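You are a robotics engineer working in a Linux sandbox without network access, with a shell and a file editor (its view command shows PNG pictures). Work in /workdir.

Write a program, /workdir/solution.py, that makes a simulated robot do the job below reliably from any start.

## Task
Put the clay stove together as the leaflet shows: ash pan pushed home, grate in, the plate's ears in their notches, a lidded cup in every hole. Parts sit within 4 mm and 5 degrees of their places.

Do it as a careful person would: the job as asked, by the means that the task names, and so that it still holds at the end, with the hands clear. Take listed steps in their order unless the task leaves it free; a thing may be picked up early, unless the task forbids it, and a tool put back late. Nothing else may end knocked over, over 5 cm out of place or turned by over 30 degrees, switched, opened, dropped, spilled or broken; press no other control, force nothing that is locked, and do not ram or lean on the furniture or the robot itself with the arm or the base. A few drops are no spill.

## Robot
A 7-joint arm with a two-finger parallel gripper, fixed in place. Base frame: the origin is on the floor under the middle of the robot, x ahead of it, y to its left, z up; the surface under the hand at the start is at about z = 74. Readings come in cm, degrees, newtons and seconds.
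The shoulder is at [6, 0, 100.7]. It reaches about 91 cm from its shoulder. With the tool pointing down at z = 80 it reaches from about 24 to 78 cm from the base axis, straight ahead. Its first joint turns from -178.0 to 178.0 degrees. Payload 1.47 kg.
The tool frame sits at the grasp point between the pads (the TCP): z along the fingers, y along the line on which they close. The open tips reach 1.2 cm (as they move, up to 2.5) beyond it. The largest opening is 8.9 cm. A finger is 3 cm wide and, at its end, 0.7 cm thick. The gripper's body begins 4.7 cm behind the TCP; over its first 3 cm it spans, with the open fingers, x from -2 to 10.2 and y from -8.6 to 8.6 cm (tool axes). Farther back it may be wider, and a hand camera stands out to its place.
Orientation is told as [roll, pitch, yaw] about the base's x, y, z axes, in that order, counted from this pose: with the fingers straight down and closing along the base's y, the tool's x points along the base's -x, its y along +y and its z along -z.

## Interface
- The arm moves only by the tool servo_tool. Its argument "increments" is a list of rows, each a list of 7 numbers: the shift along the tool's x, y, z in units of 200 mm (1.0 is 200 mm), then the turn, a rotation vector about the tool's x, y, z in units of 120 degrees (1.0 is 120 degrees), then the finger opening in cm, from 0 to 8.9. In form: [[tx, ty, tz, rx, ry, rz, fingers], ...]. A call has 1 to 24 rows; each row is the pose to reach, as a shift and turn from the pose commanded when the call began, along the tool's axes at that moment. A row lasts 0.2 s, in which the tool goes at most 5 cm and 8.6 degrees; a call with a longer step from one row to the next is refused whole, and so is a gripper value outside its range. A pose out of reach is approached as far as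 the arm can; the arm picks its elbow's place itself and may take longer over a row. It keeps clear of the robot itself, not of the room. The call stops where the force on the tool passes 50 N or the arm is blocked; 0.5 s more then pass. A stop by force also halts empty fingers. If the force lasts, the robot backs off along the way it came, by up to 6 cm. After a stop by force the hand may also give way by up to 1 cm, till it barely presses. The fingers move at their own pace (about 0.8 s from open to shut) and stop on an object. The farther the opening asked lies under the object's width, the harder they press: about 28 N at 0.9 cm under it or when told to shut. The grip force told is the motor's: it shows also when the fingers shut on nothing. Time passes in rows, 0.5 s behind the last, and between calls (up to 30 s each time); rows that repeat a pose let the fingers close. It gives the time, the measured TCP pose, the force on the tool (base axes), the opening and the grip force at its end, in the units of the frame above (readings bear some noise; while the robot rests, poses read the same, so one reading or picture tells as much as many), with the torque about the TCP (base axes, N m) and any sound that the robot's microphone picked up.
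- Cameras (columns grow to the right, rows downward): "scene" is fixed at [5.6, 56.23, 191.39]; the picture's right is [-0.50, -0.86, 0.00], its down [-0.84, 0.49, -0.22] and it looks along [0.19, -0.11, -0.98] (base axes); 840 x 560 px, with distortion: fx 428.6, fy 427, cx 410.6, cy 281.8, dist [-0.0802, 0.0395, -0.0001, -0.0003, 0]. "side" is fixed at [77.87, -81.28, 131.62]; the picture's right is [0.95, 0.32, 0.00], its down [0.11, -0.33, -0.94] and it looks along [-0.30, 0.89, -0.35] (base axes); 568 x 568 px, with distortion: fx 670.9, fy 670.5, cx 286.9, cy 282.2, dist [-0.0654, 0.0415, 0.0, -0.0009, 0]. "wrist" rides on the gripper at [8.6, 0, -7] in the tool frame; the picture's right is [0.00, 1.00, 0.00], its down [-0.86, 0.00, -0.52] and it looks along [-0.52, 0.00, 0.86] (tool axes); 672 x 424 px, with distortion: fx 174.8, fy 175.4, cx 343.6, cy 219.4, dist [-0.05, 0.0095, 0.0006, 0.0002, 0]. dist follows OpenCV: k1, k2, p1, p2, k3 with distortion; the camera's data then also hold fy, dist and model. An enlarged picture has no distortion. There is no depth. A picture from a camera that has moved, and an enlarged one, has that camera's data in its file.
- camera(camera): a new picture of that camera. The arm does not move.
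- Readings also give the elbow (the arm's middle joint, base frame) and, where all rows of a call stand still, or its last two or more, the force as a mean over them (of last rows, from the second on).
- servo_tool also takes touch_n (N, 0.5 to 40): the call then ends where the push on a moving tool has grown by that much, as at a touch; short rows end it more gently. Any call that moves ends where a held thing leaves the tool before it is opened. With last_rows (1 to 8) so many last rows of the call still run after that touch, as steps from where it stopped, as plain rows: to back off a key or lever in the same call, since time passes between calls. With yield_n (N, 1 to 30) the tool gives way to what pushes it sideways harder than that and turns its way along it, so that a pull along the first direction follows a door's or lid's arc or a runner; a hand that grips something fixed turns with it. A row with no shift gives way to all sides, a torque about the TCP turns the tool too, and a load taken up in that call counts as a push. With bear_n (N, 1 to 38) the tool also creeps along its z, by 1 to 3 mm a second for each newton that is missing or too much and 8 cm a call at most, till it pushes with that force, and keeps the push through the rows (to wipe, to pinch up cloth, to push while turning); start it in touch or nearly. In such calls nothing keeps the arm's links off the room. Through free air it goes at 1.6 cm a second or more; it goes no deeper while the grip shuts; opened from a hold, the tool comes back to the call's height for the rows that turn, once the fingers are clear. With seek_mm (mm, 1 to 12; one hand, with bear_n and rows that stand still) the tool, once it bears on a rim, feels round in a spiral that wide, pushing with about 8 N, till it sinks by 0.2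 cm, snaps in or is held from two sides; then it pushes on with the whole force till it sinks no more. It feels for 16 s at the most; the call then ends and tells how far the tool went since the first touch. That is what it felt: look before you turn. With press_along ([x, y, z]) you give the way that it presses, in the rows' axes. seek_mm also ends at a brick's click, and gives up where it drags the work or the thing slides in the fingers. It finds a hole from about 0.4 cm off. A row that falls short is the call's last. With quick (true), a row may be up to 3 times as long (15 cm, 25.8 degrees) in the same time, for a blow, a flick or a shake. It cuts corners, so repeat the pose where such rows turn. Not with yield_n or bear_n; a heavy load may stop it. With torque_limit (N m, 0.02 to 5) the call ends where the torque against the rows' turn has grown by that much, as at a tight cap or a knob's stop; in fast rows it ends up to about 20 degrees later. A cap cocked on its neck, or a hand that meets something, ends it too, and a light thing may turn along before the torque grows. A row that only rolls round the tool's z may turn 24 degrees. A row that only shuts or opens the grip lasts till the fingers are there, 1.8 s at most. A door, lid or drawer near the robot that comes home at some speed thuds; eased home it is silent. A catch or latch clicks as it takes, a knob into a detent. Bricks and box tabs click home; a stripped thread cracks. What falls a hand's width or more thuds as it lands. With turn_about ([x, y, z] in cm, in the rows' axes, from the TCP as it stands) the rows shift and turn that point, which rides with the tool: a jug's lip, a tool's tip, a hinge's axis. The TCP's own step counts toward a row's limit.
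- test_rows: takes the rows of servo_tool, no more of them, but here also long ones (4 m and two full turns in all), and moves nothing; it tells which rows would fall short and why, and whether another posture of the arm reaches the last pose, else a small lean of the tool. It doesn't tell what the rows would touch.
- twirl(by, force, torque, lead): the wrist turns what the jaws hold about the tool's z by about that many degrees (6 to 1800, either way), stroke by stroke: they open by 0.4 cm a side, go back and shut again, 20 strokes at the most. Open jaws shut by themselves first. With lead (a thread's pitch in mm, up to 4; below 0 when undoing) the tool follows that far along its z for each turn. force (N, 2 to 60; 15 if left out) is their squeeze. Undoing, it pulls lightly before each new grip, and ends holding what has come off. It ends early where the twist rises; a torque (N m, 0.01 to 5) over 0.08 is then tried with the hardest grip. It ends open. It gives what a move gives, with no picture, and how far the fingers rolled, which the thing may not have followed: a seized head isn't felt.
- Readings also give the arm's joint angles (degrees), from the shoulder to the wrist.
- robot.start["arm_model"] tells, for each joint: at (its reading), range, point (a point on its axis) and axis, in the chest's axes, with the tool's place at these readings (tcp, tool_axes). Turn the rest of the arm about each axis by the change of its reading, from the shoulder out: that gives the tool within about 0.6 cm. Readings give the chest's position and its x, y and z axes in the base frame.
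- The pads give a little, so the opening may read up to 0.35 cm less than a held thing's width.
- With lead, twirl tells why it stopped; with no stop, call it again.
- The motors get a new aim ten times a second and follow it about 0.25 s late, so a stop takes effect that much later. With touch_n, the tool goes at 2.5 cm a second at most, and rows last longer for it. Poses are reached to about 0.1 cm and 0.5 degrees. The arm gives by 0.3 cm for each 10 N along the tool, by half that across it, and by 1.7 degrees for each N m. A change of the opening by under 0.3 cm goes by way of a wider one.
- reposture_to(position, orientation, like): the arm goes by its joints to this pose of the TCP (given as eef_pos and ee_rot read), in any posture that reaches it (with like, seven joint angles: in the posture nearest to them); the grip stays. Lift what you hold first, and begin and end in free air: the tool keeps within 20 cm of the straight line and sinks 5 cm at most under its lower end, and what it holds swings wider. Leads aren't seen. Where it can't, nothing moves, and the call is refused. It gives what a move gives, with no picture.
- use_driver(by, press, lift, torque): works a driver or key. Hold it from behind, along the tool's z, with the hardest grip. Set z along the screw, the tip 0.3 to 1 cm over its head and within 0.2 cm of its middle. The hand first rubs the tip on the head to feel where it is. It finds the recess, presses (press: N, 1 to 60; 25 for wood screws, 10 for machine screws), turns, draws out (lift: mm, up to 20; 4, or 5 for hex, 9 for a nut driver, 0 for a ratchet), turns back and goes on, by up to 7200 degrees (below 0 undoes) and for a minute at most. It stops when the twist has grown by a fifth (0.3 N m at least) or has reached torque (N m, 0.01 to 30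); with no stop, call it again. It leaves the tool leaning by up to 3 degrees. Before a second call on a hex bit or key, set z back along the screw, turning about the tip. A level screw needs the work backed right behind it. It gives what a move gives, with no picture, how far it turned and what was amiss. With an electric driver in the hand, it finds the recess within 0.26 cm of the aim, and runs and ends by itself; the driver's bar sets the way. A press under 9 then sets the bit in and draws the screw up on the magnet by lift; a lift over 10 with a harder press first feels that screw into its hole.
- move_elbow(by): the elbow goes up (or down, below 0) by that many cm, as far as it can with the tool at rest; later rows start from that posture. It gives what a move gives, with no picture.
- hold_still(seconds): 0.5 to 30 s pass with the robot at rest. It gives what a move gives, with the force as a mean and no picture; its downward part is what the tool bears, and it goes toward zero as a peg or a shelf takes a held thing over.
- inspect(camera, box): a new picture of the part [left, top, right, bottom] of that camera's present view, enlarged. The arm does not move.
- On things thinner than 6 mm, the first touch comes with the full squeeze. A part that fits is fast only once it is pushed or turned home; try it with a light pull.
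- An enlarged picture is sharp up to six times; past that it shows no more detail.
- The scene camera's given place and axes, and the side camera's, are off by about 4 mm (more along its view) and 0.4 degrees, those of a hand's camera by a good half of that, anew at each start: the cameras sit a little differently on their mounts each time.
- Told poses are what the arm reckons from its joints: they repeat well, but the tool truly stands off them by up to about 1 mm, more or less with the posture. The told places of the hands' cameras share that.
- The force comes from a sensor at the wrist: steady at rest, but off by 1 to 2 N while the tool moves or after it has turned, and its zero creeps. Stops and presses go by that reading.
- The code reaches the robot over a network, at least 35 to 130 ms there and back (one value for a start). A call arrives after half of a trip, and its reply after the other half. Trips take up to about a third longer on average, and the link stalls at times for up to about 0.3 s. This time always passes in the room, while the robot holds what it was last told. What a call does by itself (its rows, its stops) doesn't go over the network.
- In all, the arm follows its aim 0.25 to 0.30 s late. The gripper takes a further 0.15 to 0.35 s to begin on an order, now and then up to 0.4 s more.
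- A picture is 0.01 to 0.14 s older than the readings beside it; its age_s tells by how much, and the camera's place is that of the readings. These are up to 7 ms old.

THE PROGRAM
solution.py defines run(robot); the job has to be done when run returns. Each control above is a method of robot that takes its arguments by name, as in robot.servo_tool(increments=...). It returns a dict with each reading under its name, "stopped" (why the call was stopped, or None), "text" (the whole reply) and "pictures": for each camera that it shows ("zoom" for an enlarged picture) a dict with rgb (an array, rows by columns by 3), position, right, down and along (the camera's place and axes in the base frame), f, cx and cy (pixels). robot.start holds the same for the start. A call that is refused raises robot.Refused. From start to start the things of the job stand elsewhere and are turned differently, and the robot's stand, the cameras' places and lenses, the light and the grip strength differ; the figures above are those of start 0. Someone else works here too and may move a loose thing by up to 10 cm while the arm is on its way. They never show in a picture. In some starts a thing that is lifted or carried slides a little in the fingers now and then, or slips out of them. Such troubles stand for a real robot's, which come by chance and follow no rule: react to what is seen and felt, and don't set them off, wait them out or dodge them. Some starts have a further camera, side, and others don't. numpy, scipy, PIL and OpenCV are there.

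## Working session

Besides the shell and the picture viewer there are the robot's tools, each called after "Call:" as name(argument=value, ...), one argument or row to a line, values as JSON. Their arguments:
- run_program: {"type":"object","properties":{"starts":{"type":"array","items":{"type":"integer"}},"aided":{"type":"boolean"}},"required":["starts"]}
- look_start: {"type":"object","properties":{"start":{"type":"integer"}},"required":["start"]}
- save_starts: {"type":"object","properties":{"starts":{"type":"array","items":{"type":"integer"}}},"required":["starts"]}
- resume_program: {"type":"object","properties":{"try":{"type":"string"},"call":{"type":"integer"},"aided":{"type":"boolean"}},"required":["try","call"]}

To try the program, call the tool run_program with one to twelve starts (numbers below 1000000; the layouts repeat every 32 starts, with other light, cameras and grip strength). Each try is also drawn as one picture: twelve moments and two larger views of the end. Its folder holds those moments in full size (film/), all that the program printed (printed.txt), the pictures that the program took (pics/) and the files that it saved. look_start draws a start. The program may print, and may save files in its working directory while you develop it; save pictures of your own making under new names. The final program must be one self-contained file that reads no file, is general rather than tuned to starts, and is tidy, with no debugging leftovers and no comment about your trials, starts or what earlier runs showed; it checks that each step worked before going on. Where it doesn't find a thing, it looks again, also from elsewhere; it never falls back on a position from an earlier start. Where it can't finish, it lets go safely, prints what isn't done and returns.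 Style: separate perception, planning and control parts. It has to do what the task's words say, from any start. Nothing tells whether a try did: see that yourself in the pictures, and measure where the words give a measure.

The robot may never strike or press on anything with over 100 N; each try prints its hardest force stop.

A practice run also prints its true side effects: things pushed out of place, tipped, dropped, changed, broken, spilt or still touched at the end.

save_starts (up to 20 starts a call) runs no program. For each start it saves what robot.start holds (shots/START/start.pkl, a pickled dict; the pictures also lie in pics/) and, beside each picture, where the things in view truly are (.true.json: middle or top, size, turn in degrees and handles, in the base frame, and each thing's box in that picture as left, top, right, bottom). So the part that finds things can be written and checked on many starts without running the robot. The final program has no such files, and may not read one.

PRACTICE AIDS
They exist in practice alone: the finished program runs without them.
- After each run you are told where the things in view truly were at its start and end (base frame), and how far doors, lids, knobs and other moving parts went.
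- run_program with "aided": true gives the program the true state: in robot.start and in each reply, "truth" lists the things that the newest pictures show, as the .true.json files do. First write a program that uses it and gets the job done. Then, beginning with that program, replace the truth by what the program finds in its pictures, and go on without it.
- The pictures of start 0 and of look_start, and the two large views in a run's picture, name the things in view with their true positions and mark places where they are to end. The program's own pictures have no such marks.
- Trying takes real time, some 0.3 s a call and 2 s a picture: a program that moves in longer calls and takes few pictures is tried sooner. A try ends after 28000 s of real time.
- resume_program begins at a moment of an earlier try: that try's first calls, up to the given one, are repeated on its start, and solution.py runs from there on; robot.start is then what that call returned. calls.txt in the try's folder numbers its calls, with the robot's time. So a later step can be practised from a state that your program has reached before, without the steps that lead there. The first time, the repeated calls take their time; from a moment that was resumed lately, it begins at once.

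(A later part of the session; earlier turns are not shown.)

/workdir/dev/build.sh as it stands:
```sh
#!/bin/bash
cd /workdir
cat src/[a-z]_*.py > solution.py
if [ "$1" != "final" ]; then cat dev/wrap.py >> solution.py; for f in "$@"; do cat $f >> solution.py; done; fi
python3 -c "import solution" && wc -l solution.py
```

Call:
run_program(
  starts=[5012,5013,5014,5015,5016,5017,5018,5019,5020,5021,5022,5023],
  aided=false,
)

```text
start 5012: the program ran to its end; ended at 584 s after 371 calls; force stops 0; side effects: none; picture: runs/038_start5012/film.png
truly, at the start (base frame, cm): clay stove middle [55.0, 20.0, 79.3], turned -90.0 degrees; ash pan middle [41.1, 59.3, 75.6], turned -12.0 degrees; fire grate middle [42.7, 37.7, 75.7], turned -91.0 degrees; mould plate middle [65.3, 56.8, 76.2], turned -7.0 degrees; clay cake cup middle [65.4, 2.8, 75.2], turned -110.0 degrees; clay cup lid middle [50.0, -14.2, 75.7], turned 5.0 degrees; clay cake cup middle [57.0, -4.3, 75.2], turned -88.0 degrees; clay cup lid middle [34.5, 9.8, 75.7], turned -15.0 degrees; clay cake cup middle [63.0, -18.5, 75.2], turned -84.0 degrees; clay cup lid middle [46.1, -4.7, 75.7], turned 41.0 degrees; clay cake cup middle [47.2, -27.3, 75.2], turned -150.0 degrees; clay cup lid middle [33.2, -3.4, 75.7], turned 86.0 degrees; clay cake cup middle [45.1, 3.6, 75.2], turned 91.0 degrees; clay cup lid middle [58.5, -27.4, 75.7], turned -23.0 degrees; clay cake cup middle [33.7, -11.9, 75.2], turned 7.0 degrees; clay cup lid middle [35.1, -25.8, 75.7], turned -12.0 degrees
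truly, at the end (base frame, cm): clay stove middle [55.0, 20.0, 79.3], turned -90.0 degrees; ash pan middle [49.5, 20.1, 76.2], turned -90.0 degrees; fire grate middle [55.1, 20.1, 80.7], turned -121.0 degrees; mould plate middle [55.0, 20.0, 85.9], turned -90.0 degrees; clay cake cup middle [58.5, 25.9, 85.1], turned -5.0 degrees; clay cup lid middle [51.7, 25.8, 87.4], turned 54.0 degrees; clay cake cup middle [58.4, 14.2, 85.1], turned -29.0 degrees; clay cup lid middle [61.9, 20.1, 87.4], turned -6.0 degrees; clay cake cup middle [51.6, 14.1, 85.1], turned -41.0 degrees; clay cup lid middle [58.5, 25.9, 87.4], turned 73.0 degrees; clay cake cup middle [48.2, 20.1, 85.1], turned -44.0 degrees; clay cup lid middle [58.4, 14.1, 87.4], turned 118.0 degrees; clay cake cup middle [61.9, 20.1, 85.1], turned -150.0 degrees; clay cup lid middle [51.7, 14.0, 87.4], turned 26.0 degrees; clay cake cup middle [51.7, 26.0, 85.1], turned 40.0 degrees; clay cup lid middle [48.2, 20.1, 87.4], turned 59.0 degrees
The stove is put together.

start 5013: the program ran to its end; ended at 607 s after 394 calls; force stops 0; side effects: none; picture: runs/038_start5013/film.png
truly, at the start (base frame, cm): clay stove middle [55.0, 0.0, 79.3], turned -90.0 degrees; ash pan middle [37.2, 40.9, 75.6], turned -4.0 degrees; fire grate middle [37.9, 15.8, 75.7], turned -87.0 degrees; mould plate middle [63.3, 30.7, 76.2], turned 23.0 degrees; clay cake cup middle [63.6, -21.1, 75.2], turned -73.0 degrees; clay cup lid middle [36.8, 4.2, 75.7], turned 165.0 degrees; clay cake cup middle [62.4, -29.9, 75.2], turned -115.0 degrees; clay cup lid middle [43.6, -20.4, 75.7], turned 22.0 degrees; clay cake cup middle [64.2, -42.6, 75.2], turned 143.0 degrees; clay cup lid middle [36.0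, -40.4, 75.7], turned -90.0 degrees; clay cake cup middle [53.4, -17.0, 75.2], turned -136.0 degrees; clay cup lid middle [32.9, -22.7, 75.7], turned 79.0 degrees; clay cake cup middle [48.5, -29.5, 75.2], turned -30.0 degrees; clay cup lid middle [34.6, -6.4, 75.7], turned -36.0 degrees; clay cake cup middle [48.9, -49.1, 75.2], turned -124.0 degrees; clay cup lid middle [39.2, -31.1, 75.7], turned 99.0 degrees
truly, at the end (base frame, cm): clay stove middle [55.0, 0.0, 79.3], turned -90.0 degrees; ash pan middle [49.5, 0.0, 76.2], turned -90.0 degrees; fire grate middle [55.0, 0.0, 80.7], turned -116.0 degrees; mould plate middle [55.1, 0.0, 85.9], turned -90.0 degrees; clay cake cup middle [58.5, 5.9, 85.1], turned -103.0 degrees; clay cup lid middle [58.5, -5.8, 87.4], turned -142.0 degrees; clay cake cup middle [51.7, -5.8, 85.1], turned -85.0 degrees; clay cup lid middle [58.6, 5.9, 87.4], turned 55.0 degrees; clay cake cup middle [58.5, -5.9, 85.1], turned -112.0 degrees; clay cup lid middle [48.3, 0.1, 87.4], turned -28.0 degrees; clay cake cup middle [62.0, 0.0, 85.1], turned 162.0 degrees; clay cup lid middle [51.8, 6.0, 87.4], turned 128.0 degrees; clay cake cup middle [51.8, 5.9, 85.1], turned 0.0 degrees; clay cup lid middle [61.9, 0.0, 87.4], turned -11.0 degrees; clay cake cup middle [48.3, 0.0, 85.1], turned -4.0 degrees; clay cup lid middle [51.6, -5.8, 87.4], turned 141.0 degrees
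The stove is put together.

start 5014: the program ran to its end; ended at 643 s after 408 calls; force stops 0; side effects: none; picture: runs/038_start5014/film.png
truly, at the start (base frame, cm): clay stove middle [49.7, 21.1, 79.3], turned -90.0 degrees; ash pan middle [34.0, 61.5, 75.6], turned 2.0 degrees; fire grate middle [29.7, 34.6, 75.7], turned 0.0 degrees; mould plate middle [60.6, 52.8, 76.2], turned 25.0 degrees; clay cake cup middle [52.4, -3.5, 75.2], turned -147.0 degrees; clay cup lid middle [40.5, 3.9, 75.7], turned -64.0 degrees; clay cake cup middle [59.0, -28.6, 75.2], turned 138.0 degrees; clay cup lid middle [40.8, -4.8, 75.7], turned -109.0 degrees; clay cake cup middle [47.5, -17.5, 75.2], turned 89.0 degrees; clay cup lid middle [37.9, -15.2, 75.7], turned -84.0 degrees; clay cake cup middle [31.8, 8.4, 75.2], turned -63.0 degrees; clay cup lid middle [30.0, 19.5, 75.7], turned -101.0 degrees; clay cake cup middle [59.5, -16.6, 75.2], turned 64.0 degrees; clay cup lid middle [29.8, -4.0, 75.7], turned 134.0 degrees; clay cake cup middle [41.3, -28.7, 75.2], turned 45.0 degrees; clay cup lid middle [30.1, -15.2, 75.7], turned 161.0 degrees
truly, at the end (base frame, cm): clay stove middle [49.7, 21.1, 79.3], turned -90.0 degrees; ash pan middle [44.2, 21.2, 76.2], turned -90.0 degrees; fire grate middle [49.8, 21.2, 80.7], turned -33.0 degrees; mould plate middle [49.7, 21.1, 85.9], turned 90.0 degrees; clay cake cup middle [53.0, 27.0, 85.1], turned -73.0 degrees; clay cup lid middle [56.7, 21.1, 87.4], turned -51.0 degrees; clay cake cup middle [46.2, 15.2, 85.1], turned -179.0 degrees; clay cup lid middle [53.3, 15.2, 87.4], turned -80.0 degrees; clay cake cup middle [53.2, 15.2, 85.1], turned 163.0 degrees; clay cup lid middle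 [46.2, 15.2, 87.4], turned -41.0 degrees; clay cake cup middle [56.6, 21.1, 85.1], turned -48.0 degrees; clay cup lid middle [53.1, 26.9, 87.4], turned -125.0 degrees; clay cake cup middle [46.4, 27.1, 85.1], turned 93.0 degrees; clay cup lid middle [46.3, 27.1, 87.4], turned -178.0 degrees; clay cake cup middle [42.9, 21.2, 85.1], turned 150.0 degrees; clay cup lid middle [42.9, 21.3, 87.4], turned -141.0 degrees
grate: the grate is no longer where it was
The stove is put together.

start 5015: the program ran to its end; ended at 594 s after 364 calls; force stops 0; side effects: none; picture: runs/038_start5015/film.png
truly, at the start (base frame, cm): clay stove middle [31.9, 44.5, 79.3], turned -47.0 degrees; ash pan middle [-9.4, 60.6, 75.6], turned 47.0 degrees; fire grate middle [8.5, 60.4, 75.7], turned -41.0 degrees; mould plate middle [28.5, 78.7, 76.2], turned 50.0 degrees; clay cake cup middle [39.0, 21.2, 75.2], turned -40.0 degrees; clay cup lid middle [10.0, 38.8, 75.7], turned -91.0 degrees; clay cake cup middle [60.7, 25.9, 75.2], turned 53.0 degrees; clay cup lid middle [43.4, 29.7, 75.7], turned -104.0 degrees; clay cake cup middle [47.9, 1.0, 75.2], turned 154.0 degrees; clay cup lid middle [58.9, 15.0, 75.7], turned -19.0 degrees; clay cake cup middle [26.1, 20.7, 75.2], turned 34.0 degrees; clay cup lid middle [31.7, 13.2, 75.7], turned -11.0 degrees; clay cake cup middle [52.2, 38.0, 75.2], turned -46.0 degrees; clay cup lid middle [71.7, 12.8, 75.7], turned -114.0 degrees; clay cake cup middle [52.1, 23.1, 75.2], turned 114.0 degrees; clay cup lid middle [50.7, 9.9, 75.7], turned 42.0 degrees
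truly, at the end (base frame, cm): clay stove middle [31.9, 44.5, 79.3], turned -47.0 degrees; ash pan middle [27.8, 40.8, 76.2], turned -46.0 degrees; fire grate middle [32.0, 44.6, 80.7], turned -73.0 degrees; mould plate middle [31.9, 44.5, 85.9], turned -47.0 degrees; clay cake cup middle [30.4, 51.2, 85.1], turned 33.0 degrees; clay cup lid middle [30.3, 51.1, 87.4], turned -109.0 degrees; clay cake cup middle [33.4, 37.8, 85.1], turned 81.0 degrees; clay cup lid middle [36.9, 49.2, 87.4], turned 0.0 degrees; clay cake cup middle [26.9, 40.0, 85.1], turned -103.0 degrees; clay cup lid middle [33.4, 37.7, 87.4], turned 25.0 degrees; clay cake cup middle [38.4, 42.6, 85.1], turned 106.0 degrees; clay cup lid middle [38.4, 42.5, 87.4], turned 17.0 degrees; clay cake cup middle [36.9, 49.1, 85.1], turned -33.0 degrees; clay cup lid middle [27.0, 40.0, 87.4], turned -60.0 degrees; clay cake cup middle [25.4, 46.5, 85.1], turned 142.0 degrees; clay cup lid middle [25.3, 46.3, 87.4], turned 103.0 degrees
The stove is put together.

start 5016: the program ran to its end; ended at 726 s after 461 calls; force stops 0; side effects: none; picture: runs/038_start5016/film.png
truly, at the start (base frame, cm): clay stove middle [42.5, -12.8, 79.3], turned -84.0 degrees; ash pan middle [29.1, 31.3, 75.6], turned 159.0 degrees; fire grate middle [29.8, 7.4, 75.7], turned -80.0 degrees; mould plate middle [60.6, 28.2, 76.2], turned -106.0 degrees; clay cake cup middle [42.9, -32.8, 75.2], turned -93.0 degrees; clay cup lid middle [34.1, -32.3, 75.7], turned 114.0 degrees; clay cake cup middle [52.5, -37.9, 75.2], turned -94.0 degrees; clay cup lid middle [31.7, -57.4, 75.7], turned 38.0 degrees; clay cake cup middle [52.5, -50.4, 75.2], turned 10.0 degrees; clay cup lid middle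 [22.3, -31.1, 75.7], turned 21.0 degrees; clay cake cup middle [24.1, -7.1, 75.2], turned -84.0 degrees; clay cup lid middle [23.1, -22.0, 75.7], turned -141.0 degrees; clay cake cup middle [25.7, -39.5, 75.2], turned -75.0 degrees; clay cup lid middle [23.0, -49.7, 75.7], turned -107.0 degrees; clay cake cup middle [39.7, -43.6, 75.2], turned -99.0 degrees; clay cup lid middle [42.8, -55.1, 75.7], turned 149.0 degrees
truly, at the end (base frame, cm): clay stove middle [42.5, -12.8, 79.3], turned -84.0 degrees; ash pan middle [37.1, -13.3, 76.2], turned -84.0 degrees; fire grate middle [42.6, -13.0, 80.7], turned 17.0 degrees; mould plate middle [42.6, -12.9, 85.9], turned -85.0 degrees; clay cake cup middle [49.4, -12.3, 85.1], turned -57.0 degrees; clay cup lid middle [49.5, -12.3, 87.4], turned 150.0 degrees; clay cake cup middle [45.5, -6.7, 85.1], turned -104.0 degrees; clay cup lid middle [35.9, -13.6, 87.4], turned 71.0 degrees; clay cake cup middle [35.9, -13.6, 85.1], turned -15.0 degrees; clay cup lid middle [46.7, -18.5, 87.4], turned 56.0 degrees; clay cake cup middle [46.6, -18.4, 85.1], turned 86.0 degrees; clay cup lid middle [45.6, -6.7, 87.4], turned -107.0 degrees; clay cake cup middle [38.7, -7.3, 85.1], turned -25.0 degrees; clay cup lid middle [39.8, -19.0, 87.4], turned -58.0 degrees; clay cake cup middle [39.8, -19.0, 85.1], turned -53.0 degrees; clay cup lid middle [38.8, -7.3, 87.4], turned -168.0 degrees
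ash pan: the arm did not arrive: out of reach
grate: the grate does not stand as expected
cups: the arm did not arrive: stopped in row 9: the held thing left the tool
The stove is put together.

start 5017: the program ran to its end; ended at 614 s after 401 calls; force stops 0; side effects: none; picture: runs/038_start5017/film.png
truly, at the start (base frame, cm): clay stove middle [50.5, 16.6, 79.3], turned -89.0 degrees; ash pan middle [30.2, 58.9, 75.6], turned -1.0 degrees; fire grate middle [33.4, 35.7, 75.7], turned -84.0 degrees; mould plate middle [61.9, 51.7, 76.2], turned 52.0 degrees; clay cake cup middle [58.8, -9.0, 75.2], turned 85.0 degrees; clay cup lid middle [36.3, -10.4, 75.7], turned -112.0 degrees; clay cake cup middle [50.1, -22.7, 75.2], turned 83.0 degrees; clay cup lid middle [56.9, -32.9, 75.7], turned -115.0 degrees; clay cake cup middle [58.1, -22.0, 75.2], turned 178.0 degrees; clay cup lid middle [41.0, -24.3, 75.7], turned -120.0 degrees; clay cake cup middle [48.5, -1.0, 75.2], turned -94.0 degrees; clay cup lid middle [39.0, -0.9, 75.7], turned -77.0 degrees; clay cake cup middle [47.5, -9.5, 75.2], turned 75.0 degrees; clay cup lid middle [31.4, -23.4, 75.7], turned -121.0 degrees; clay cake cup middle [44.4, -34.0, 75.2], turned -165.0 degrees; clay cup lid middle [32.1, 14.4, 75.7], turned -36.0 degrees
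truly, at the end (base frame, cm): clay stove middle [50.5, 16.6, 79.3], turned -89.0 degrees; ash pan middle [45.0, 16.6, 76.2], turned -89.0 degrees; fire grate middle [50.6, 16.7, 80.7], turned -113.0 degrees; mould plate middle [50.6, 16.6, 85.9], turned 91.0 degrees; clay cake cup middle [54.0, 10.8, 85.1], turned 144.0 degrees; clay cup lid middle [54.0, 10.8, 87.4], turned -81.0 degrees; clay cake cup middle [47.4, 10.6, 85.1], turned 122.0 degrees; clay cup lid middle [43.7, 16.5, 87.4], turned -55.0 degrees; clay cake cup middle [47.1, 22.4, 85.1], turned -178.0 degrees; clay cup lid middle [47.2, 22.3, 87.4], turned -59.0 degrees; clay cake cup middle [57.3, 16.8, 85.1], turned 14.0 degrees; clay cup lid middle [57.2, 16.8, 87.4], turned -61.0 degrees; clay cake cup middle [53.9, 22.6, 85.1], turned 178.0 degrees; clay cup lid middle [47.3, 10.6, 87.4], turned -65.0 degrees; clay cake cup middle [43.7, 16.5, 85.1], turned -58.0 degrees; clay cup lid middle [53.9, 22.6, 87.4], turned -166.0 degrees
mould plate: the arm did not arrive: stopped in row 9: the held thing left the tool
The stove is put together.

start 5018: the program ran to its end; ended at 620 s after 400 calls; force stops 0; side effects: none; picture: runs/038_start5018/film.png
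truly, at the start (base frame, cm): clay stove middle [54.3, -11.2, 79.3], turned -87.0 degrees; ash pan middle [40.2, 35.1, 75.6], turned 159.0 degrees; fire grate middle [39.4, 8.0, 75.7], turned -72.0 degrees; mould plate middle [65.1, 23.6, 76.2], turned 76.0 degrees; clay cake cup middle [64.9, -30.0, 75.2], turned -91.0 degrees; clay cup lid middle [35.5, -18.1, 75.7], turned 107.0 degrees; clay cake cup middle [61.1, -40.8, 75.2], turned -70.0 degrees; clay cup lid middle [55.2, -49.1, 75.7], turned -99.0 degrees; clay cake cup middle [65.3, -51.0, 75.2], turned -100.0 degrees; clay cup lid middle [47.2, -48.9, 75.7], turned -82.0 degrees; clay cake cup middle [50.5, -29.9, 75.2], turned -108.0 degrees; clay cup lid middle [35.0, -31.0, 75.7], turned 21.0 degrees; clay cake cup middle [44.9, -40.5, 75.2], turned -97.0 degrees; clay cup lid middle [34.3, -58.2, 75.7], turned -166.0 degrees; clay cake cup middle [47.0, -60.1, 75.2], turned -102.0 degrees; clay cup lid middle [35.7, -44.3, 75.7], turned 93.0 degrees
truly, at the end (base frame, cm): clay stove middle [54.3, -11.2, 79.3], turned -87.0 degrees; ash pan middle [48.8, -11.6, 76.2], turned -87.0 degrees; fire grate middle [54.3, -11.2, 80.7], turned -98.0 degrees; mould plate middle [54.3, -11.3, 85.9], turned 94.0 degrees; clay cake cup middle [57.2, -5.1, 85.1], turned -117.0 degrees; clay cup lid middle [61.1, -10.8, 87.4], turned 132.0 degrees; clay cake cup middle [50.6, -5.6, 85.1], turned -35.0 degrees; clay cup lid middle [57.2, -5.1, 87.4], turned -65.0 degrees; clay cake cup middle [61.1, -10.9, 85.1], turned -64.0 degrees; clay cup lid middle [50.5, -5.6, 87.4], turned -35.0 degrees; clay cake cup middle [58.1, -17.0, 85.1], turned -118.0 degrees; clay cup lid middle [58.0, -16.9, 87.4], turned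 55.0 degrees; clay cake cup middle [47.6, -11.7, 85.1], turned -123.0 degrees; clay cup lid middle [47.6, -11.6, 87.4], turned -124.0 degrees; clay cake cup middle [51.3, -17.5, 85.1], turned -54.0 degrees; clay cup lid middle [51.3, -17.5, 87.4], turned 127.0 degrees
The stove is put together.

start 5019: the program ran to its end; ended at 725 s after 459 calls; force stops 0; side effects: none; picture: runs/038_start5019/film.png
truly, at the start (base frame, cm): clay stove middle [56.6, 3.8, 79.3], turned -90.0 degrees; ash pan middle [44.9, 38.1, 75.6], turned -4.0 degrees; fire grate middle [36.6, 13.3, 75.7], turned -92.0 degrees; mould plate middle [75.1, 31.3, 76.2], turned 4.0 degrees; clay cake cup middle [61.8, -16.6, 75.2], turned -174.0 degrees; clay cup lid middle [49.3, -36.9, 75.7], turned 158.0 degrees; clay cake cup middle [49.5, -47.9, 75.2], turned 42.0 degrees; clay cup lid middle [50.4, -27.8, 75.7], turned -78.0 degrees; clay cake cup middle [60.2, -37.7, 75.2], turned -156.0 degrees; clay cup lid middle [39.3, -10.8, 75.7], turned 15.0 degrees; clay cake cup middle [59.4, -24.9, 75.2], turned -121.0 degrees; clay cup lid middle [35.4, -36.6, 75.7], turned -6.0 degrees; clay cake cup middle [48.8, -15.6, 75.2], turned 46.0 degrees; clay cup lid middle [36.2, 1.4, 75.7], turned -89.0 degrees; clay cake cup middle [32.8, -19.6, 75.2], turned -118.0 degrees; clay cup lid middle [63.4, -50.4, 75.7], turned 77.0 degrees
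truly, at the end (base frame, cm): clay stove middle [56.6, 3.8, 79.3], turned -90.0 degrees; ash pan middle [51.1, 3.8, 76.2], turned -90.0 degrees; fire grate middle [56.6, 3.7, 80.7], turned -118.0 degrees; mould plate middle [56.6, 3.7, 85.9], turned -90.0 degrees; clay cake cup middle [60.0, 9.7, 85.1], turned 172.0 degrees; clay cup lid middle [53.3, -2.1, 87.4], turned -160.0 degrees; clay cake cup middle [49.9, 3.7, 85.1], turned 162.0 degrees; clay cup lid middle [53.1, 9.6, 87.4], turned -32.0 degrees; clay cake cup middle [53.3, -2.2, 85.1], turned -126.0 degrees; clay cup lid middle [59.9, 9.7, 87.4], turned 89.0 degrees; clay cake cup middle [60.1, -2.2, 85.1], turned -45.0 degrees; clay cup lid middle [49.9, 3.7, 87.4], turned 54.0 degrees; clay cake cup middle [63.4, 3.7, 85.1], turned 61.0 degrees; clay cup lid middle [60.1, -2.2, 87.4], turned -49.0 degrees; clay cake cup middle [53.2, 9.6, 85.1], turned -72.0 degrees; clay cup lid middle [63.4, 3.6, 87.4], turned 123.0 degrees
ash pan: something stands before the door
The stove is put together.

start 5020: the program ran to its end; ended at 608 s after 399 calls; force stops 0; side effects: none; picture: runs/038_start5020/film.png
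truly, at the start (base frame, cm): clay stove middle [50.8, 3.5, 79.3], turned -93.0 degrees; ash pan middle [30.1, 39.4, 75.6], turned 10.0 degrees; fire grate middle [31.8, 20.6, 75.7], turned -92.0 degrees; mould plate middle [56.6, 39.4, 76.2], turned -73.0 degrees; clay cake cup middle [37.3, -26.8, 75.2], turned -174.0 degrees; clay cup lid middle [27.9, -8.1, 75.7], turned 86.0 degrees; clay cake cup middle [59.9, -24.2, 75.2], turned -98.0 degrees; clay cup lid middle [59.3, -15.3, 75.7], turned -76.0 degrees; clay cake cup middle [55.0, -41.8, 75.2], turned 0.0 degrees; clay cup lid middle [34.8, -41.1, 75.7], turned 82.0 degrees; clay cake cup middle [45.3, -15.1, 75.2], turned -71.0 degrees; clay cup lid middle [28.9, -0.1, 75.7], turned -66.0 degrees; clay cake cup middle [47.5, -24.9, 75.2], turned -90.0 degrees; clay cup lid middle [29.3, -19.0, 75.7], turned 98.0 degrees; clay cake cup middle [44.7, -40.9, 75.2], turned -103.0 degrees; clay cup lid middle [28.7, -32.0, 75.7], turned 131.0 degrees
truly, at the end (base frame, cm): clay stove middle [50.8, 3.5, 79.3], turned -93.0 degrees; ash pan middle [45.3, 3.8, 76.2], turned -92.0 degrees; fire grate middle [50.9, 3.5, 80.7], turned -125.0 degrees; mould plate middle [50.8, 3.5, 85.9], turned -92.0 degrees; clay cake cup middle [47.7, 9.5, 85.1], turned -132.0 degrees; clay cup lid middle [54.1, -2.5, 87.4], turned 102.0 degrees; clay cake cup middle [54.1, -2.6, 85.1], turned 4.0 degrees; clay cup lid middle [57.5, 3.2, 87.4], turned -62.0 degrees; clay cake cup middle [44.1, 3.8, 85.1], turned 102.0 degrees; clay cup lid middle [44.0, 3.8, 87.4], turned 142.0 degrees; clay cake cup middle [57.6, 3.2, 85.1], turned 1.0 degrees; clay cup lid middle [54.4, 9.2, 87.4], turned -17.0 degrees; clay cake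 cup middle [54.5, 9.2, 85.1], turned 12.0 degrees; clay cup lid middle [47.6, 9.6, 87.4], turned 154.0 degrees; clay cake cup middle [47.1, -2.3, 85.1], turned -62.0 degrees; clay cup lid middle [47.1, -2.3, 87.4], turned -171.0 degrees
The stove is put together.

start 5021: the program ran to its end; ended at 650 s after 409 calls; force stops 0; side effects: none; picture: runs/038_start5021/film.png
truly, at the start (base frame, cm): clay stove middle [50.0, 10.0, 79.3], turned -90.0 degrees; ash pan middle [31.5, 47.8, 75.6], turned -172.0 degrees; fire grate middle [32.2, 25.4, 75.7], turned -88.0 degrees; mould plate middle [52.7, 42.2, 76.2], turned 92.0 degrees; clay cake cup middle [60.3, -9.9, 75.2], turned 42.0 degrees; clay cup lid middle [44.2, -7.7, 75.7], turned -160.0 degrees; clay cake cup middle [52.8, -27.2, 75.2], turned 110.0 degrees; clay cup lid middle [40.2, -40.8, 75.7], turned -13.0 degrees; clay cake cup middle [61.8, -39.6, 75.2], turned 119.0 degrees; clay cup lid middle [44.7, -32.0, 75.7], turned -98.0 degrees; clay cake cup middle [30.9, -17.8, 75.2], turned -120.0 degrees; clay cup lid middle [32.9, 3.1, 75.7], turned -32.0 degrees; clay cake cup middle [40.8, -16.6, 75.2], turned -33.0 degrees; clay cup lid middle [31.4, -7.1, 75.7], turned -70.0 degrees; clay cake cup middle [52.0, -10.3, 75.2], turned -177.0 degrees; clay cup lid middle [34.1, -29.3, 75.7], turned 56.0 degrees
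truly, at the end (base frame, cm): clay stove middle [50.0, 10.0, 79.3], turned -90.0 degrees; ash pan middle [44.5, 9.9, 76.2], turned -90.0 degrees; fire grate middle [50.1, 10.0, 80.7], turned -115.0 degrees; mould plate middle [50.1, 9.9, 85.9], turned 90.0 degrees; clay cake cup middle [53.6, 15.8, 85.1], turned 116.0 degrees; clay cup lid middle [56.9, 9.9, 87.4], turned -69.0 degrees; clay cake cup middle [46.8, 4.1, 85.1], turned 155.0 degrees; clay cup lid middle [43.4, 10.0, 87.4], turned 46.0 degrees; clay cake cup middle [43.3, 10.0, 85.1], turned -106.0 degrees; clay cup lid middle [46.7, 4.0, 87.4], turned -55.0 degrees; clay cake cup middle [46.8, 15.8, 85.1], turned -76.0 degrees; clay cup lid middle [53.4, 4.1, 87.4], turned 108.0 degrees; clay cake cup middle [53.5, 4.1, 85.1], turned 41.0 degrees; clay cup lid middle [53.6, 15.8, 87.4], turned -39.0 degrees; clay cake cup middle [56.9, 9.8, 85.1], turned -132.0 degrees; clay cup lid middle [46.8, 15.8, 87.4], turned 118.0 degrees
mould plate: the mould plate does not stand as expected
The stove is put together.

start 5022: the program ran to its end; ended at 617 s after 401 calls; force stops 0; side effects: none; picture: runs/038_start5022/film.png
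truly, at the start (base frame, cm): clay stove middle [60.0, 10.0, 79.3], turned -90.0 degrees; ash pan middle [45.0, 57.2, 75.6], turned 1.0 degrees; fire grate middle [50.9, 32.6, 75.7], turned -93.0 degrees; mould plate middle [77.4, 40.4, 76.2], turned 117.0 degrees; clay cake cup middle [48.4, -36.2, 75.2], turned 83.0 degrees; clay cup lid middle [52.3, -11.2, 75.7], turned 150.0 degrees; clay cake cup middle [67.3, -21.2, 75.2], turned -144.0 degrees; clay cup lid middle [41.7, 17.8, 75.7], turned -88.0 degrees; clay cake cup middle [61.3, -11.5, 75.2], turned 19.0 degrees; clay cup lid middle [51.6, -21.6, 75.7], turned 125.0 degrees; clay cake cup middle [37.6, -14.5, 75.2], turned -14.0 degrees; clay cup lid middle [40.0, -6.5, 75.7], turned -90.0 degrees; clay cake cup middle [59.2, -29.8, 75.2], turned 93.0 degrees; clay cup lid middle [36.5, 0.8, 75.7], turned -100.0 degrees; clay cake cup middle [58.7, -37.8, 75.2], turned -23.0 degrees; clay cup lid middle [40.8, -26.6, 75.7], turned -24.0 degrees
truly, at the end (base frame, cm): clay stove middle [60.0, 10.0, 79.3], turned -90.0 degrees; ash pan middle [54.5, 9.9, 76.2], turned -91.0 degrees; fire grate middle [60.1, 10.1, 80.7], turned -124.0 degrees; mould plate middle [60.2, 10.0, 85.9], turned 90.0 degrees; clay cake cup middle [56.9, 4.1, 85.1], turned 141.0 degrees; clay cup lid middle [63.6, 16.0, 87.4], turned 180.0 degrees; clay cake cup middle [63.6, 16.0, 85.1], turned -53.0 degrees; clay cup lid middle [66.9, 10.1, 87.4], turned -102.0 degrees; clay cake cup middle [66.9, 10.1, 85.1], turned 48.0 degrees; clay cup lid middle [56.8, 15.9, 87.4], turned 173.0 degrees; clay cake cup middle [63.6, 4.1, 85.1], turned 120.0 degrees; clay cup lid middle [63.6, 4.1, 87.4], turned -72.0 degrees; clay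 cake cup middle [56.8, 15.9, 85.1], turned 112.0 degrees; clay cup lid middle [56.8, 4.1, 87.4], turned -100.0 degrees; clay cake cup middle [53.3, 10.0, 85.1], turned 79.0 degrees; clay cup lid middle [53.4, 10.1, 87.4], turned 26.0 degrees
The stove is put together.

start 5023: the program ran to its end; ended at 724 s after 447 calls; force stops 0; side effects: none; picture: runs/038_start5023/film.png
truly, at the start (base frame, cm): clay stove middle [50.0, 20.0, 79.3], turned -90.0 degrees; ash pan middle [31.7, 63.2, 75.6], turned -25.0 degrees; fire grate middle [33.6, 38.7, 75.7], turned -94.0 degrees; mould plate middle [56.1, 47.8, 76.2], turned -174.0 degrees; clay cake cup middle [56.2, 1.8, 75.2], turned 19.0 degrees; clay cup lid middle [29.1, -27.2, 75.7], turned -70.0 degrees; clay cake cup middle [47.0, 3.7, 75.2], turned 86.0 degrees; clay cup lid middle [39.4, -7.7, 75.7], turned 1.0 degrees; clay cake cup middle [59.7, -29.6, 75.2], turned -54.0 degrees; clay cup lid middle [59.8, -13.5, 75.7], turned -92.0 degrees; clay cake cup middle [49.5, -25.2, 75.2], turned 154.0 degrees; clay cup lid middle [30.3, 26.4, 75.7], turned 123.0 degrees; clay cake cup middle [31.3, 7.2, 75.2], turned 141.0 degrees; clay cup lid middle [31.7, -4.0, 75.7], turned 166.0 degrees; clay cake cup middle [46.0, -15.7, 75.2], turned -150.0 degrees; clay cup lid middle [47.6, -6.4, 75.7], turned 118.0 degrees
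truly, at the end (base frame, cm): clay stove middle [50.0, 20.0, 79.3], turned -90.0 degrees; ash pan middle [44.5, 20.0, 76.2], turned -90.0 degrees; fire grate middle [50.1, 20.1, 80.7], turned -124.0 degrees; mould plate middle [50.1, 20.0, 85.9], turned 89.0 degrees; clay cake cup middle [53.5, 14.0, 85.1], turned 7.0 degrees; clay cup lid middle [43.3, 20.0, 87.4], turned 5.0 degrees; clay cake cup middle [56.9, 19.9, 85.1], turned 40.0 degrees; clay cup lid middle [53.6, 25.8, 87.4], turned 47.0 degrees; clay cake cup middle [43.3, 20.0, 85.1], turned 51.0 degrees; clay cup lid middle [46.6, 14.1, 87.4], turned -52.0 degrees; clay cake cup middle [46.6, 14.1, 85.1], turned -150.0 degrees; clay cup lid middle [46.8, 26.0, 87.4], turned 106.0 degrees; clay cake cup middle [53.6, 25.9, 85.1], turned -129.0 degrees; clay cup lid middle [53.5, 14.0, 87.4], turned -163.0 degrees; clay cake cup middle [46.8, 26.0, 85.1], turned -120.0 degrees; clay cup lid middle [56.9, 19.9, 87.4], turned 152.0 degrees
cups: the cup does not sit properly
The stove is put together.
```

```bash
cd /workdir; ls runs/038_start5016; ls runs/038_start5016/film; head -c 600 runs/038_start5016/printed.txt; cat dev/acc.py
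```

```text
calls.txt
film
film.png
pics
printed.txt
solution.py
00_0s.png
01_29s.png
02_55s.png
03_88s.png
04_130s.png
05_172s.png
06_240s.png
07_298s.png
08_417s.png
09_580s.png
10_645s.png
11_726s.png
ash pan: the arm did not arrive: out of reach
grate: the grate does not stand as expected
cups: the arm did not arrive: stopped in row 9: the held thing left the tool
The stove is put together.
import sys,glob,re,numpy as np
np.set_printoptions(precision=2,suppress=True,linewidth=170)
H=np.array([(6.8*np.cos(a),6.8*np.sin(a)) for a in np.radians(np.arange(30,360,60))])
E={k:[] for k in ['pan','grate','plate','plate yaw','cup/stove','cup/plate','lid/stove','lid/plate','lid/cup','runmax']}
for pat in sys.argv[1:]:
  for d in sorted(glob.glob(f'/workdir/runs/{pat}*')):
    if 'put together' not in open(d+'/printed.txt').read(): continue
    P={}
    for m in re.finditer(r'FINAL (.*?) \[(.*?)\] (\S+) (\S+)',open(d+'/log.txt').read()): P.setdefault(m[1],[]).append((*np.array(m[2].split(),float)[:2],float(m[3])))
    P={k:np.array(v) for k,v in P.items()}
    if len(P)<6: continue
    pl=P['mould plate'][0]; y=np.radians((pl[2]+90)%180-90); HP=H@np.array([[np.cos(y),np.sin(y)],[-np.sin(y),np.cos(y)]])+pl[:2]
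    d2=lambda A,B: np.linalg.norm(A[:,None,:2]-B[None,:,:2],axis=2).min(1)
    c,l=P['clay cake cup'],P['clay cup lid']
    E['pan']+=[np.hypot(P['ash pan'][0,0],P['ash pan'][0,1]+5.5)]; E['grate']+=[np.hypot(*P['fire grate'][0,:2])]; E['plate']+=[np.hypot(*pl[:2])]; E['plate yaw']+=[abs(np.degrees(y))]
    for k,v in (('cup/stove',d2(c,H)),('cup/plate',d2(c,HP)),('lid/stove',d2(l,H)),('lid/plate',d2(l,HP)),('lid/cup',d2(l,c))): E[k]+=list(v)
    E['runmax']+=[d2(l,H).max()]
for k,v in E.items(): print(k,len(v),'rms %.3f'%np.sqrt(np.mean(np.square(v))),np.percentile(v,[50,90,99,100]))
```

View /workdir/runs/038_start5019/film.png

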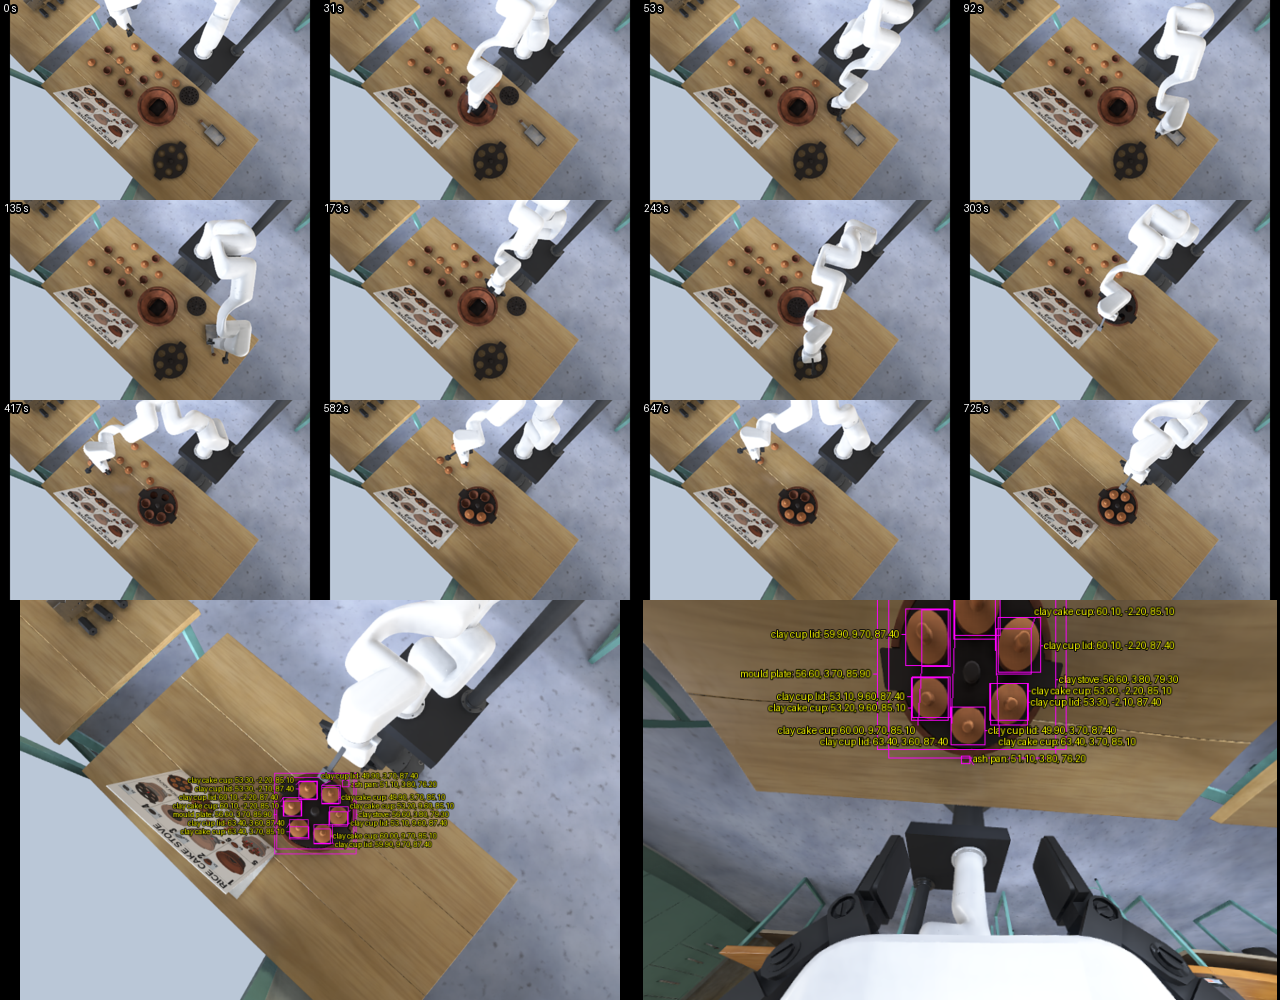

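```bash
cd /workdir; cat > dev/chk.py <<'EOF'
import sys,numpy as np
# line: id | stove x y yaw | pan x y yaw | grate x y | plate x y yaw | cups | lids
for l in open(sys.argv[1]):
    i,*g=l.split('|'); s,p,gr,pl,c,li=[np.array(x.split(),float) for x in g]
    a=np.radians(s[2]); R=np.array([[np.cos(a),np.sin(a)],[-np.sin(a),np.cos(a)]])
    H=np.array([(6.8*np.cos(t),6.8*np.sin(t)) for t in np.radians(np.arange(30,360,60))])@R+s[:2]
    c=c.reshape(-1,2); li=li.reshape(-1,2)
    d=lambda A,B: np.linalg.norm(A[:,None]-B[None],axis=2).min(0).max()
    print(i,'pan %.2f %d'%(np.linalg.norm(p[:2]-s[:2]-np.array([0,-5.5])@R),p[2]-s[2]),'grate %.2f'%np.linalg.norm(gr-s[:2]),'plate %.2f %d'%(np.linalg.norm(pl[:2]-s[:2]),(pl[2]-s[2]+90)%180-90),'cup %.2f lid %.2f lid/cup %.2f'%(d(c,H),d(li,H),d(li,c)))
EOF
cat > /tmp/r038.txt <<'EOF'
5012|55 20 -90|49.5 20.1 -90|55.1 20.1|55 20 -90|58.5 25.9 58.4 14.2 51.6 14.1 48.2 20.1 61.9 20.1 51.7 26.0|51.7 25.8 61.9 20.1 58.5 25.9 58.4 14.1 51.7 14.0 48.2 20.1
5013|55 0 -90|49.5 0 -90|55 0|55.1 0 -90|58.5 5.9 51.7 -5.8 58.5 -5.9 62 0 51.8 5.9 48.3 0|58.5 -5.8 58.6 5.9 48.3 .1 51.8 6 61.9 0 51.6 -5.8
5014|49.7 21.1 -90|44.2 21.2 -90|49.8 21.2|49.7 21.1 90|53 27 46.2 15.2 53.2 15.2 56.6 21.1 46.4 27.1 42.9 21.2|56.7 21.1 53.3 15.2 46.2 15.2 53.1 26.9 46.3 27.1 42.9 21.3
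5015|31.9 44.5 -47|27.8 40.8 -46|32 44.6|31.9 44.5 -47|30.4 51.2 33.4 37.8 26.9 40 38.4 42.6 36.9 49.1 25.4 46.5|30.3 51.1 36.9 49.2 33.4 37.7 38.4 42.5 27 40 25.3 46.3
5016|42.5 -12.8 -84|37.1 -13.3 -84|42.6 -13|42.6 -12.9 -85|49.4 -12.3 45.5 -6.7 35.9 -13.6 46.6 -18.4 38.7 -7.3 39.8 -19|49.5 -12.3 35.9 -13.6 46.7 -18.5 45.6 -6.7 39.8 -19 38.8 -7.3
5017|50.5 16.6 -89|45 16.6 -89|50.6 16.7|50.6 16.6 91|54 10.8 47.4 10.6 47.1 22.4 57.3 16.8 53.9 22.6 43.7 16.5|54 10.8 43.7 16.5 47.2 22.3 57.2 16.8 47.3 10.6 53.9 22.6
5018|54.3 -11.2 -87|48.8 -11.6 -87|54.3 -11.2|54.3 -11.3 94|57.2 -5.1 50.6 -5.6 61.1 -10.9 58.1 -17 47.6 -11.7 51.3 -17.5|61.1 -10.8 57.2 -5.1 50.5 -5.6 58 -16.9 47.6 -11.6 51.3 -17.5
5019|56.6 3.8 -90|51.1 3.8 -90|56.6 3.7|56.6 3.7 -90|60 9.7 49.9 3.7 53.3 -2.2 60.1 -2.2 63.4 3.7 53.2 9.6|53.3 -2.1 53.1 9.6 59.9 9.7 49.9 3.7 60.1 -2.2 63.4 3.6
5020|50.8 3.5 -93|45.3 3.8 -92|50.9 3.5|50.8 3.5 -92|47.7 9.5 54.1 -2.6 44.1 3.8 57.6 3.2 54.5 9.2 47.1 -2.3|54.1 -2.5 57.5 3.2 44 3.8 54.4 9.2 47.6 9.6 47.1 -2.3
5021|50 10 -90|44.5 9.9 -90|50.1 10|50.1 9.9 90|53.6 15.8 46.8 4.1 43.3 10 46.8 15.8 53.5 4.1 56.9 9.8|56.9 9.9 43.4 10 46.7 4 53.4 4.1 53.6 15.8 46.8 15.8
5022|60 10 -90|54.5 9.9 -91|60.1 10.1|60.2 10 90|56.9 4.1 63.6 16 66.9 10.1 63.6 4.1 56.8 15.9 53.3 10|63.6 16 66.9 10.1 56.8 15.9 63.6 4.1 56.8 4.1 53.4 10.1
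5023|50 20 -90|44.5 20 -90|50.1 20.1|50.1 20 89|53.5 14 56.9 19.9 43.3 20 46.6 14.1 53.6 25.9 46.8 26|43.3 20 53.6 25.8 46.6 14.1 46.8 26 53.5 14 56.9 19.9
EOF
python3 dev/chk.py /tmp/r038.txt; cp solution.py /tmp/solution_038.py; dev/build.sh
```

```text
5012 pan 0.10 0 grate 0.14 plate 0.00 0 cup 0.15 lid 0.15 lid/cup 0.20
5013 pan 0.00 0 grate 0.00 plate 0.10 0 cup 0.20 lid 0.23 lid/cup 0.10
5014 pan 0.10 0 grate 0.14 plate 0.00 0 cup 0.15 lid 0.20 lid/cup 0.14
5015 pan 0.09 1 grate 0.14 plate 0.00 0 cup 0.14 lid 0.21 lid/cup 0.22
5016 pan 0.10 0 grate 0.22 plate 0.14 -1 cup 0.26 lid 0.35 lid/cup 0.14
5017 pan 0.10 0 grate 0.14 plate 0.10 0 cup 0.20 lid 0.24 lid/cup 0.14
5018 pan 0.11 0 grate 0.00 plate 0.10 1 cup 0.26 lid 0.26 lid/cup 0.14
5019 pan 0.00 0 grate 0.10 plate 0.10 0 cup 0.15 lid 0.20 lid/cup 0.10
5020 pan 0.01 1 grate 0.10 plate 0.00 1 cup 0.22 lid 0.22 lid/cup 0.14
5021 pan 0.10 0 grate 0.10 plate 0.14 0 cup 0.22 lid 0.22 lid/cup 0.14
5022 pan 0.10 -1 grate 0.14 plate 0.20 0 cup 0.30 lid 0.23 lid/cup 0.14
5023 pan 0.00 0 grate 0.14 plate 0.10 -1 cup 0.23 lid 0.23 lid/cup 0.10
1962 solution.py
```

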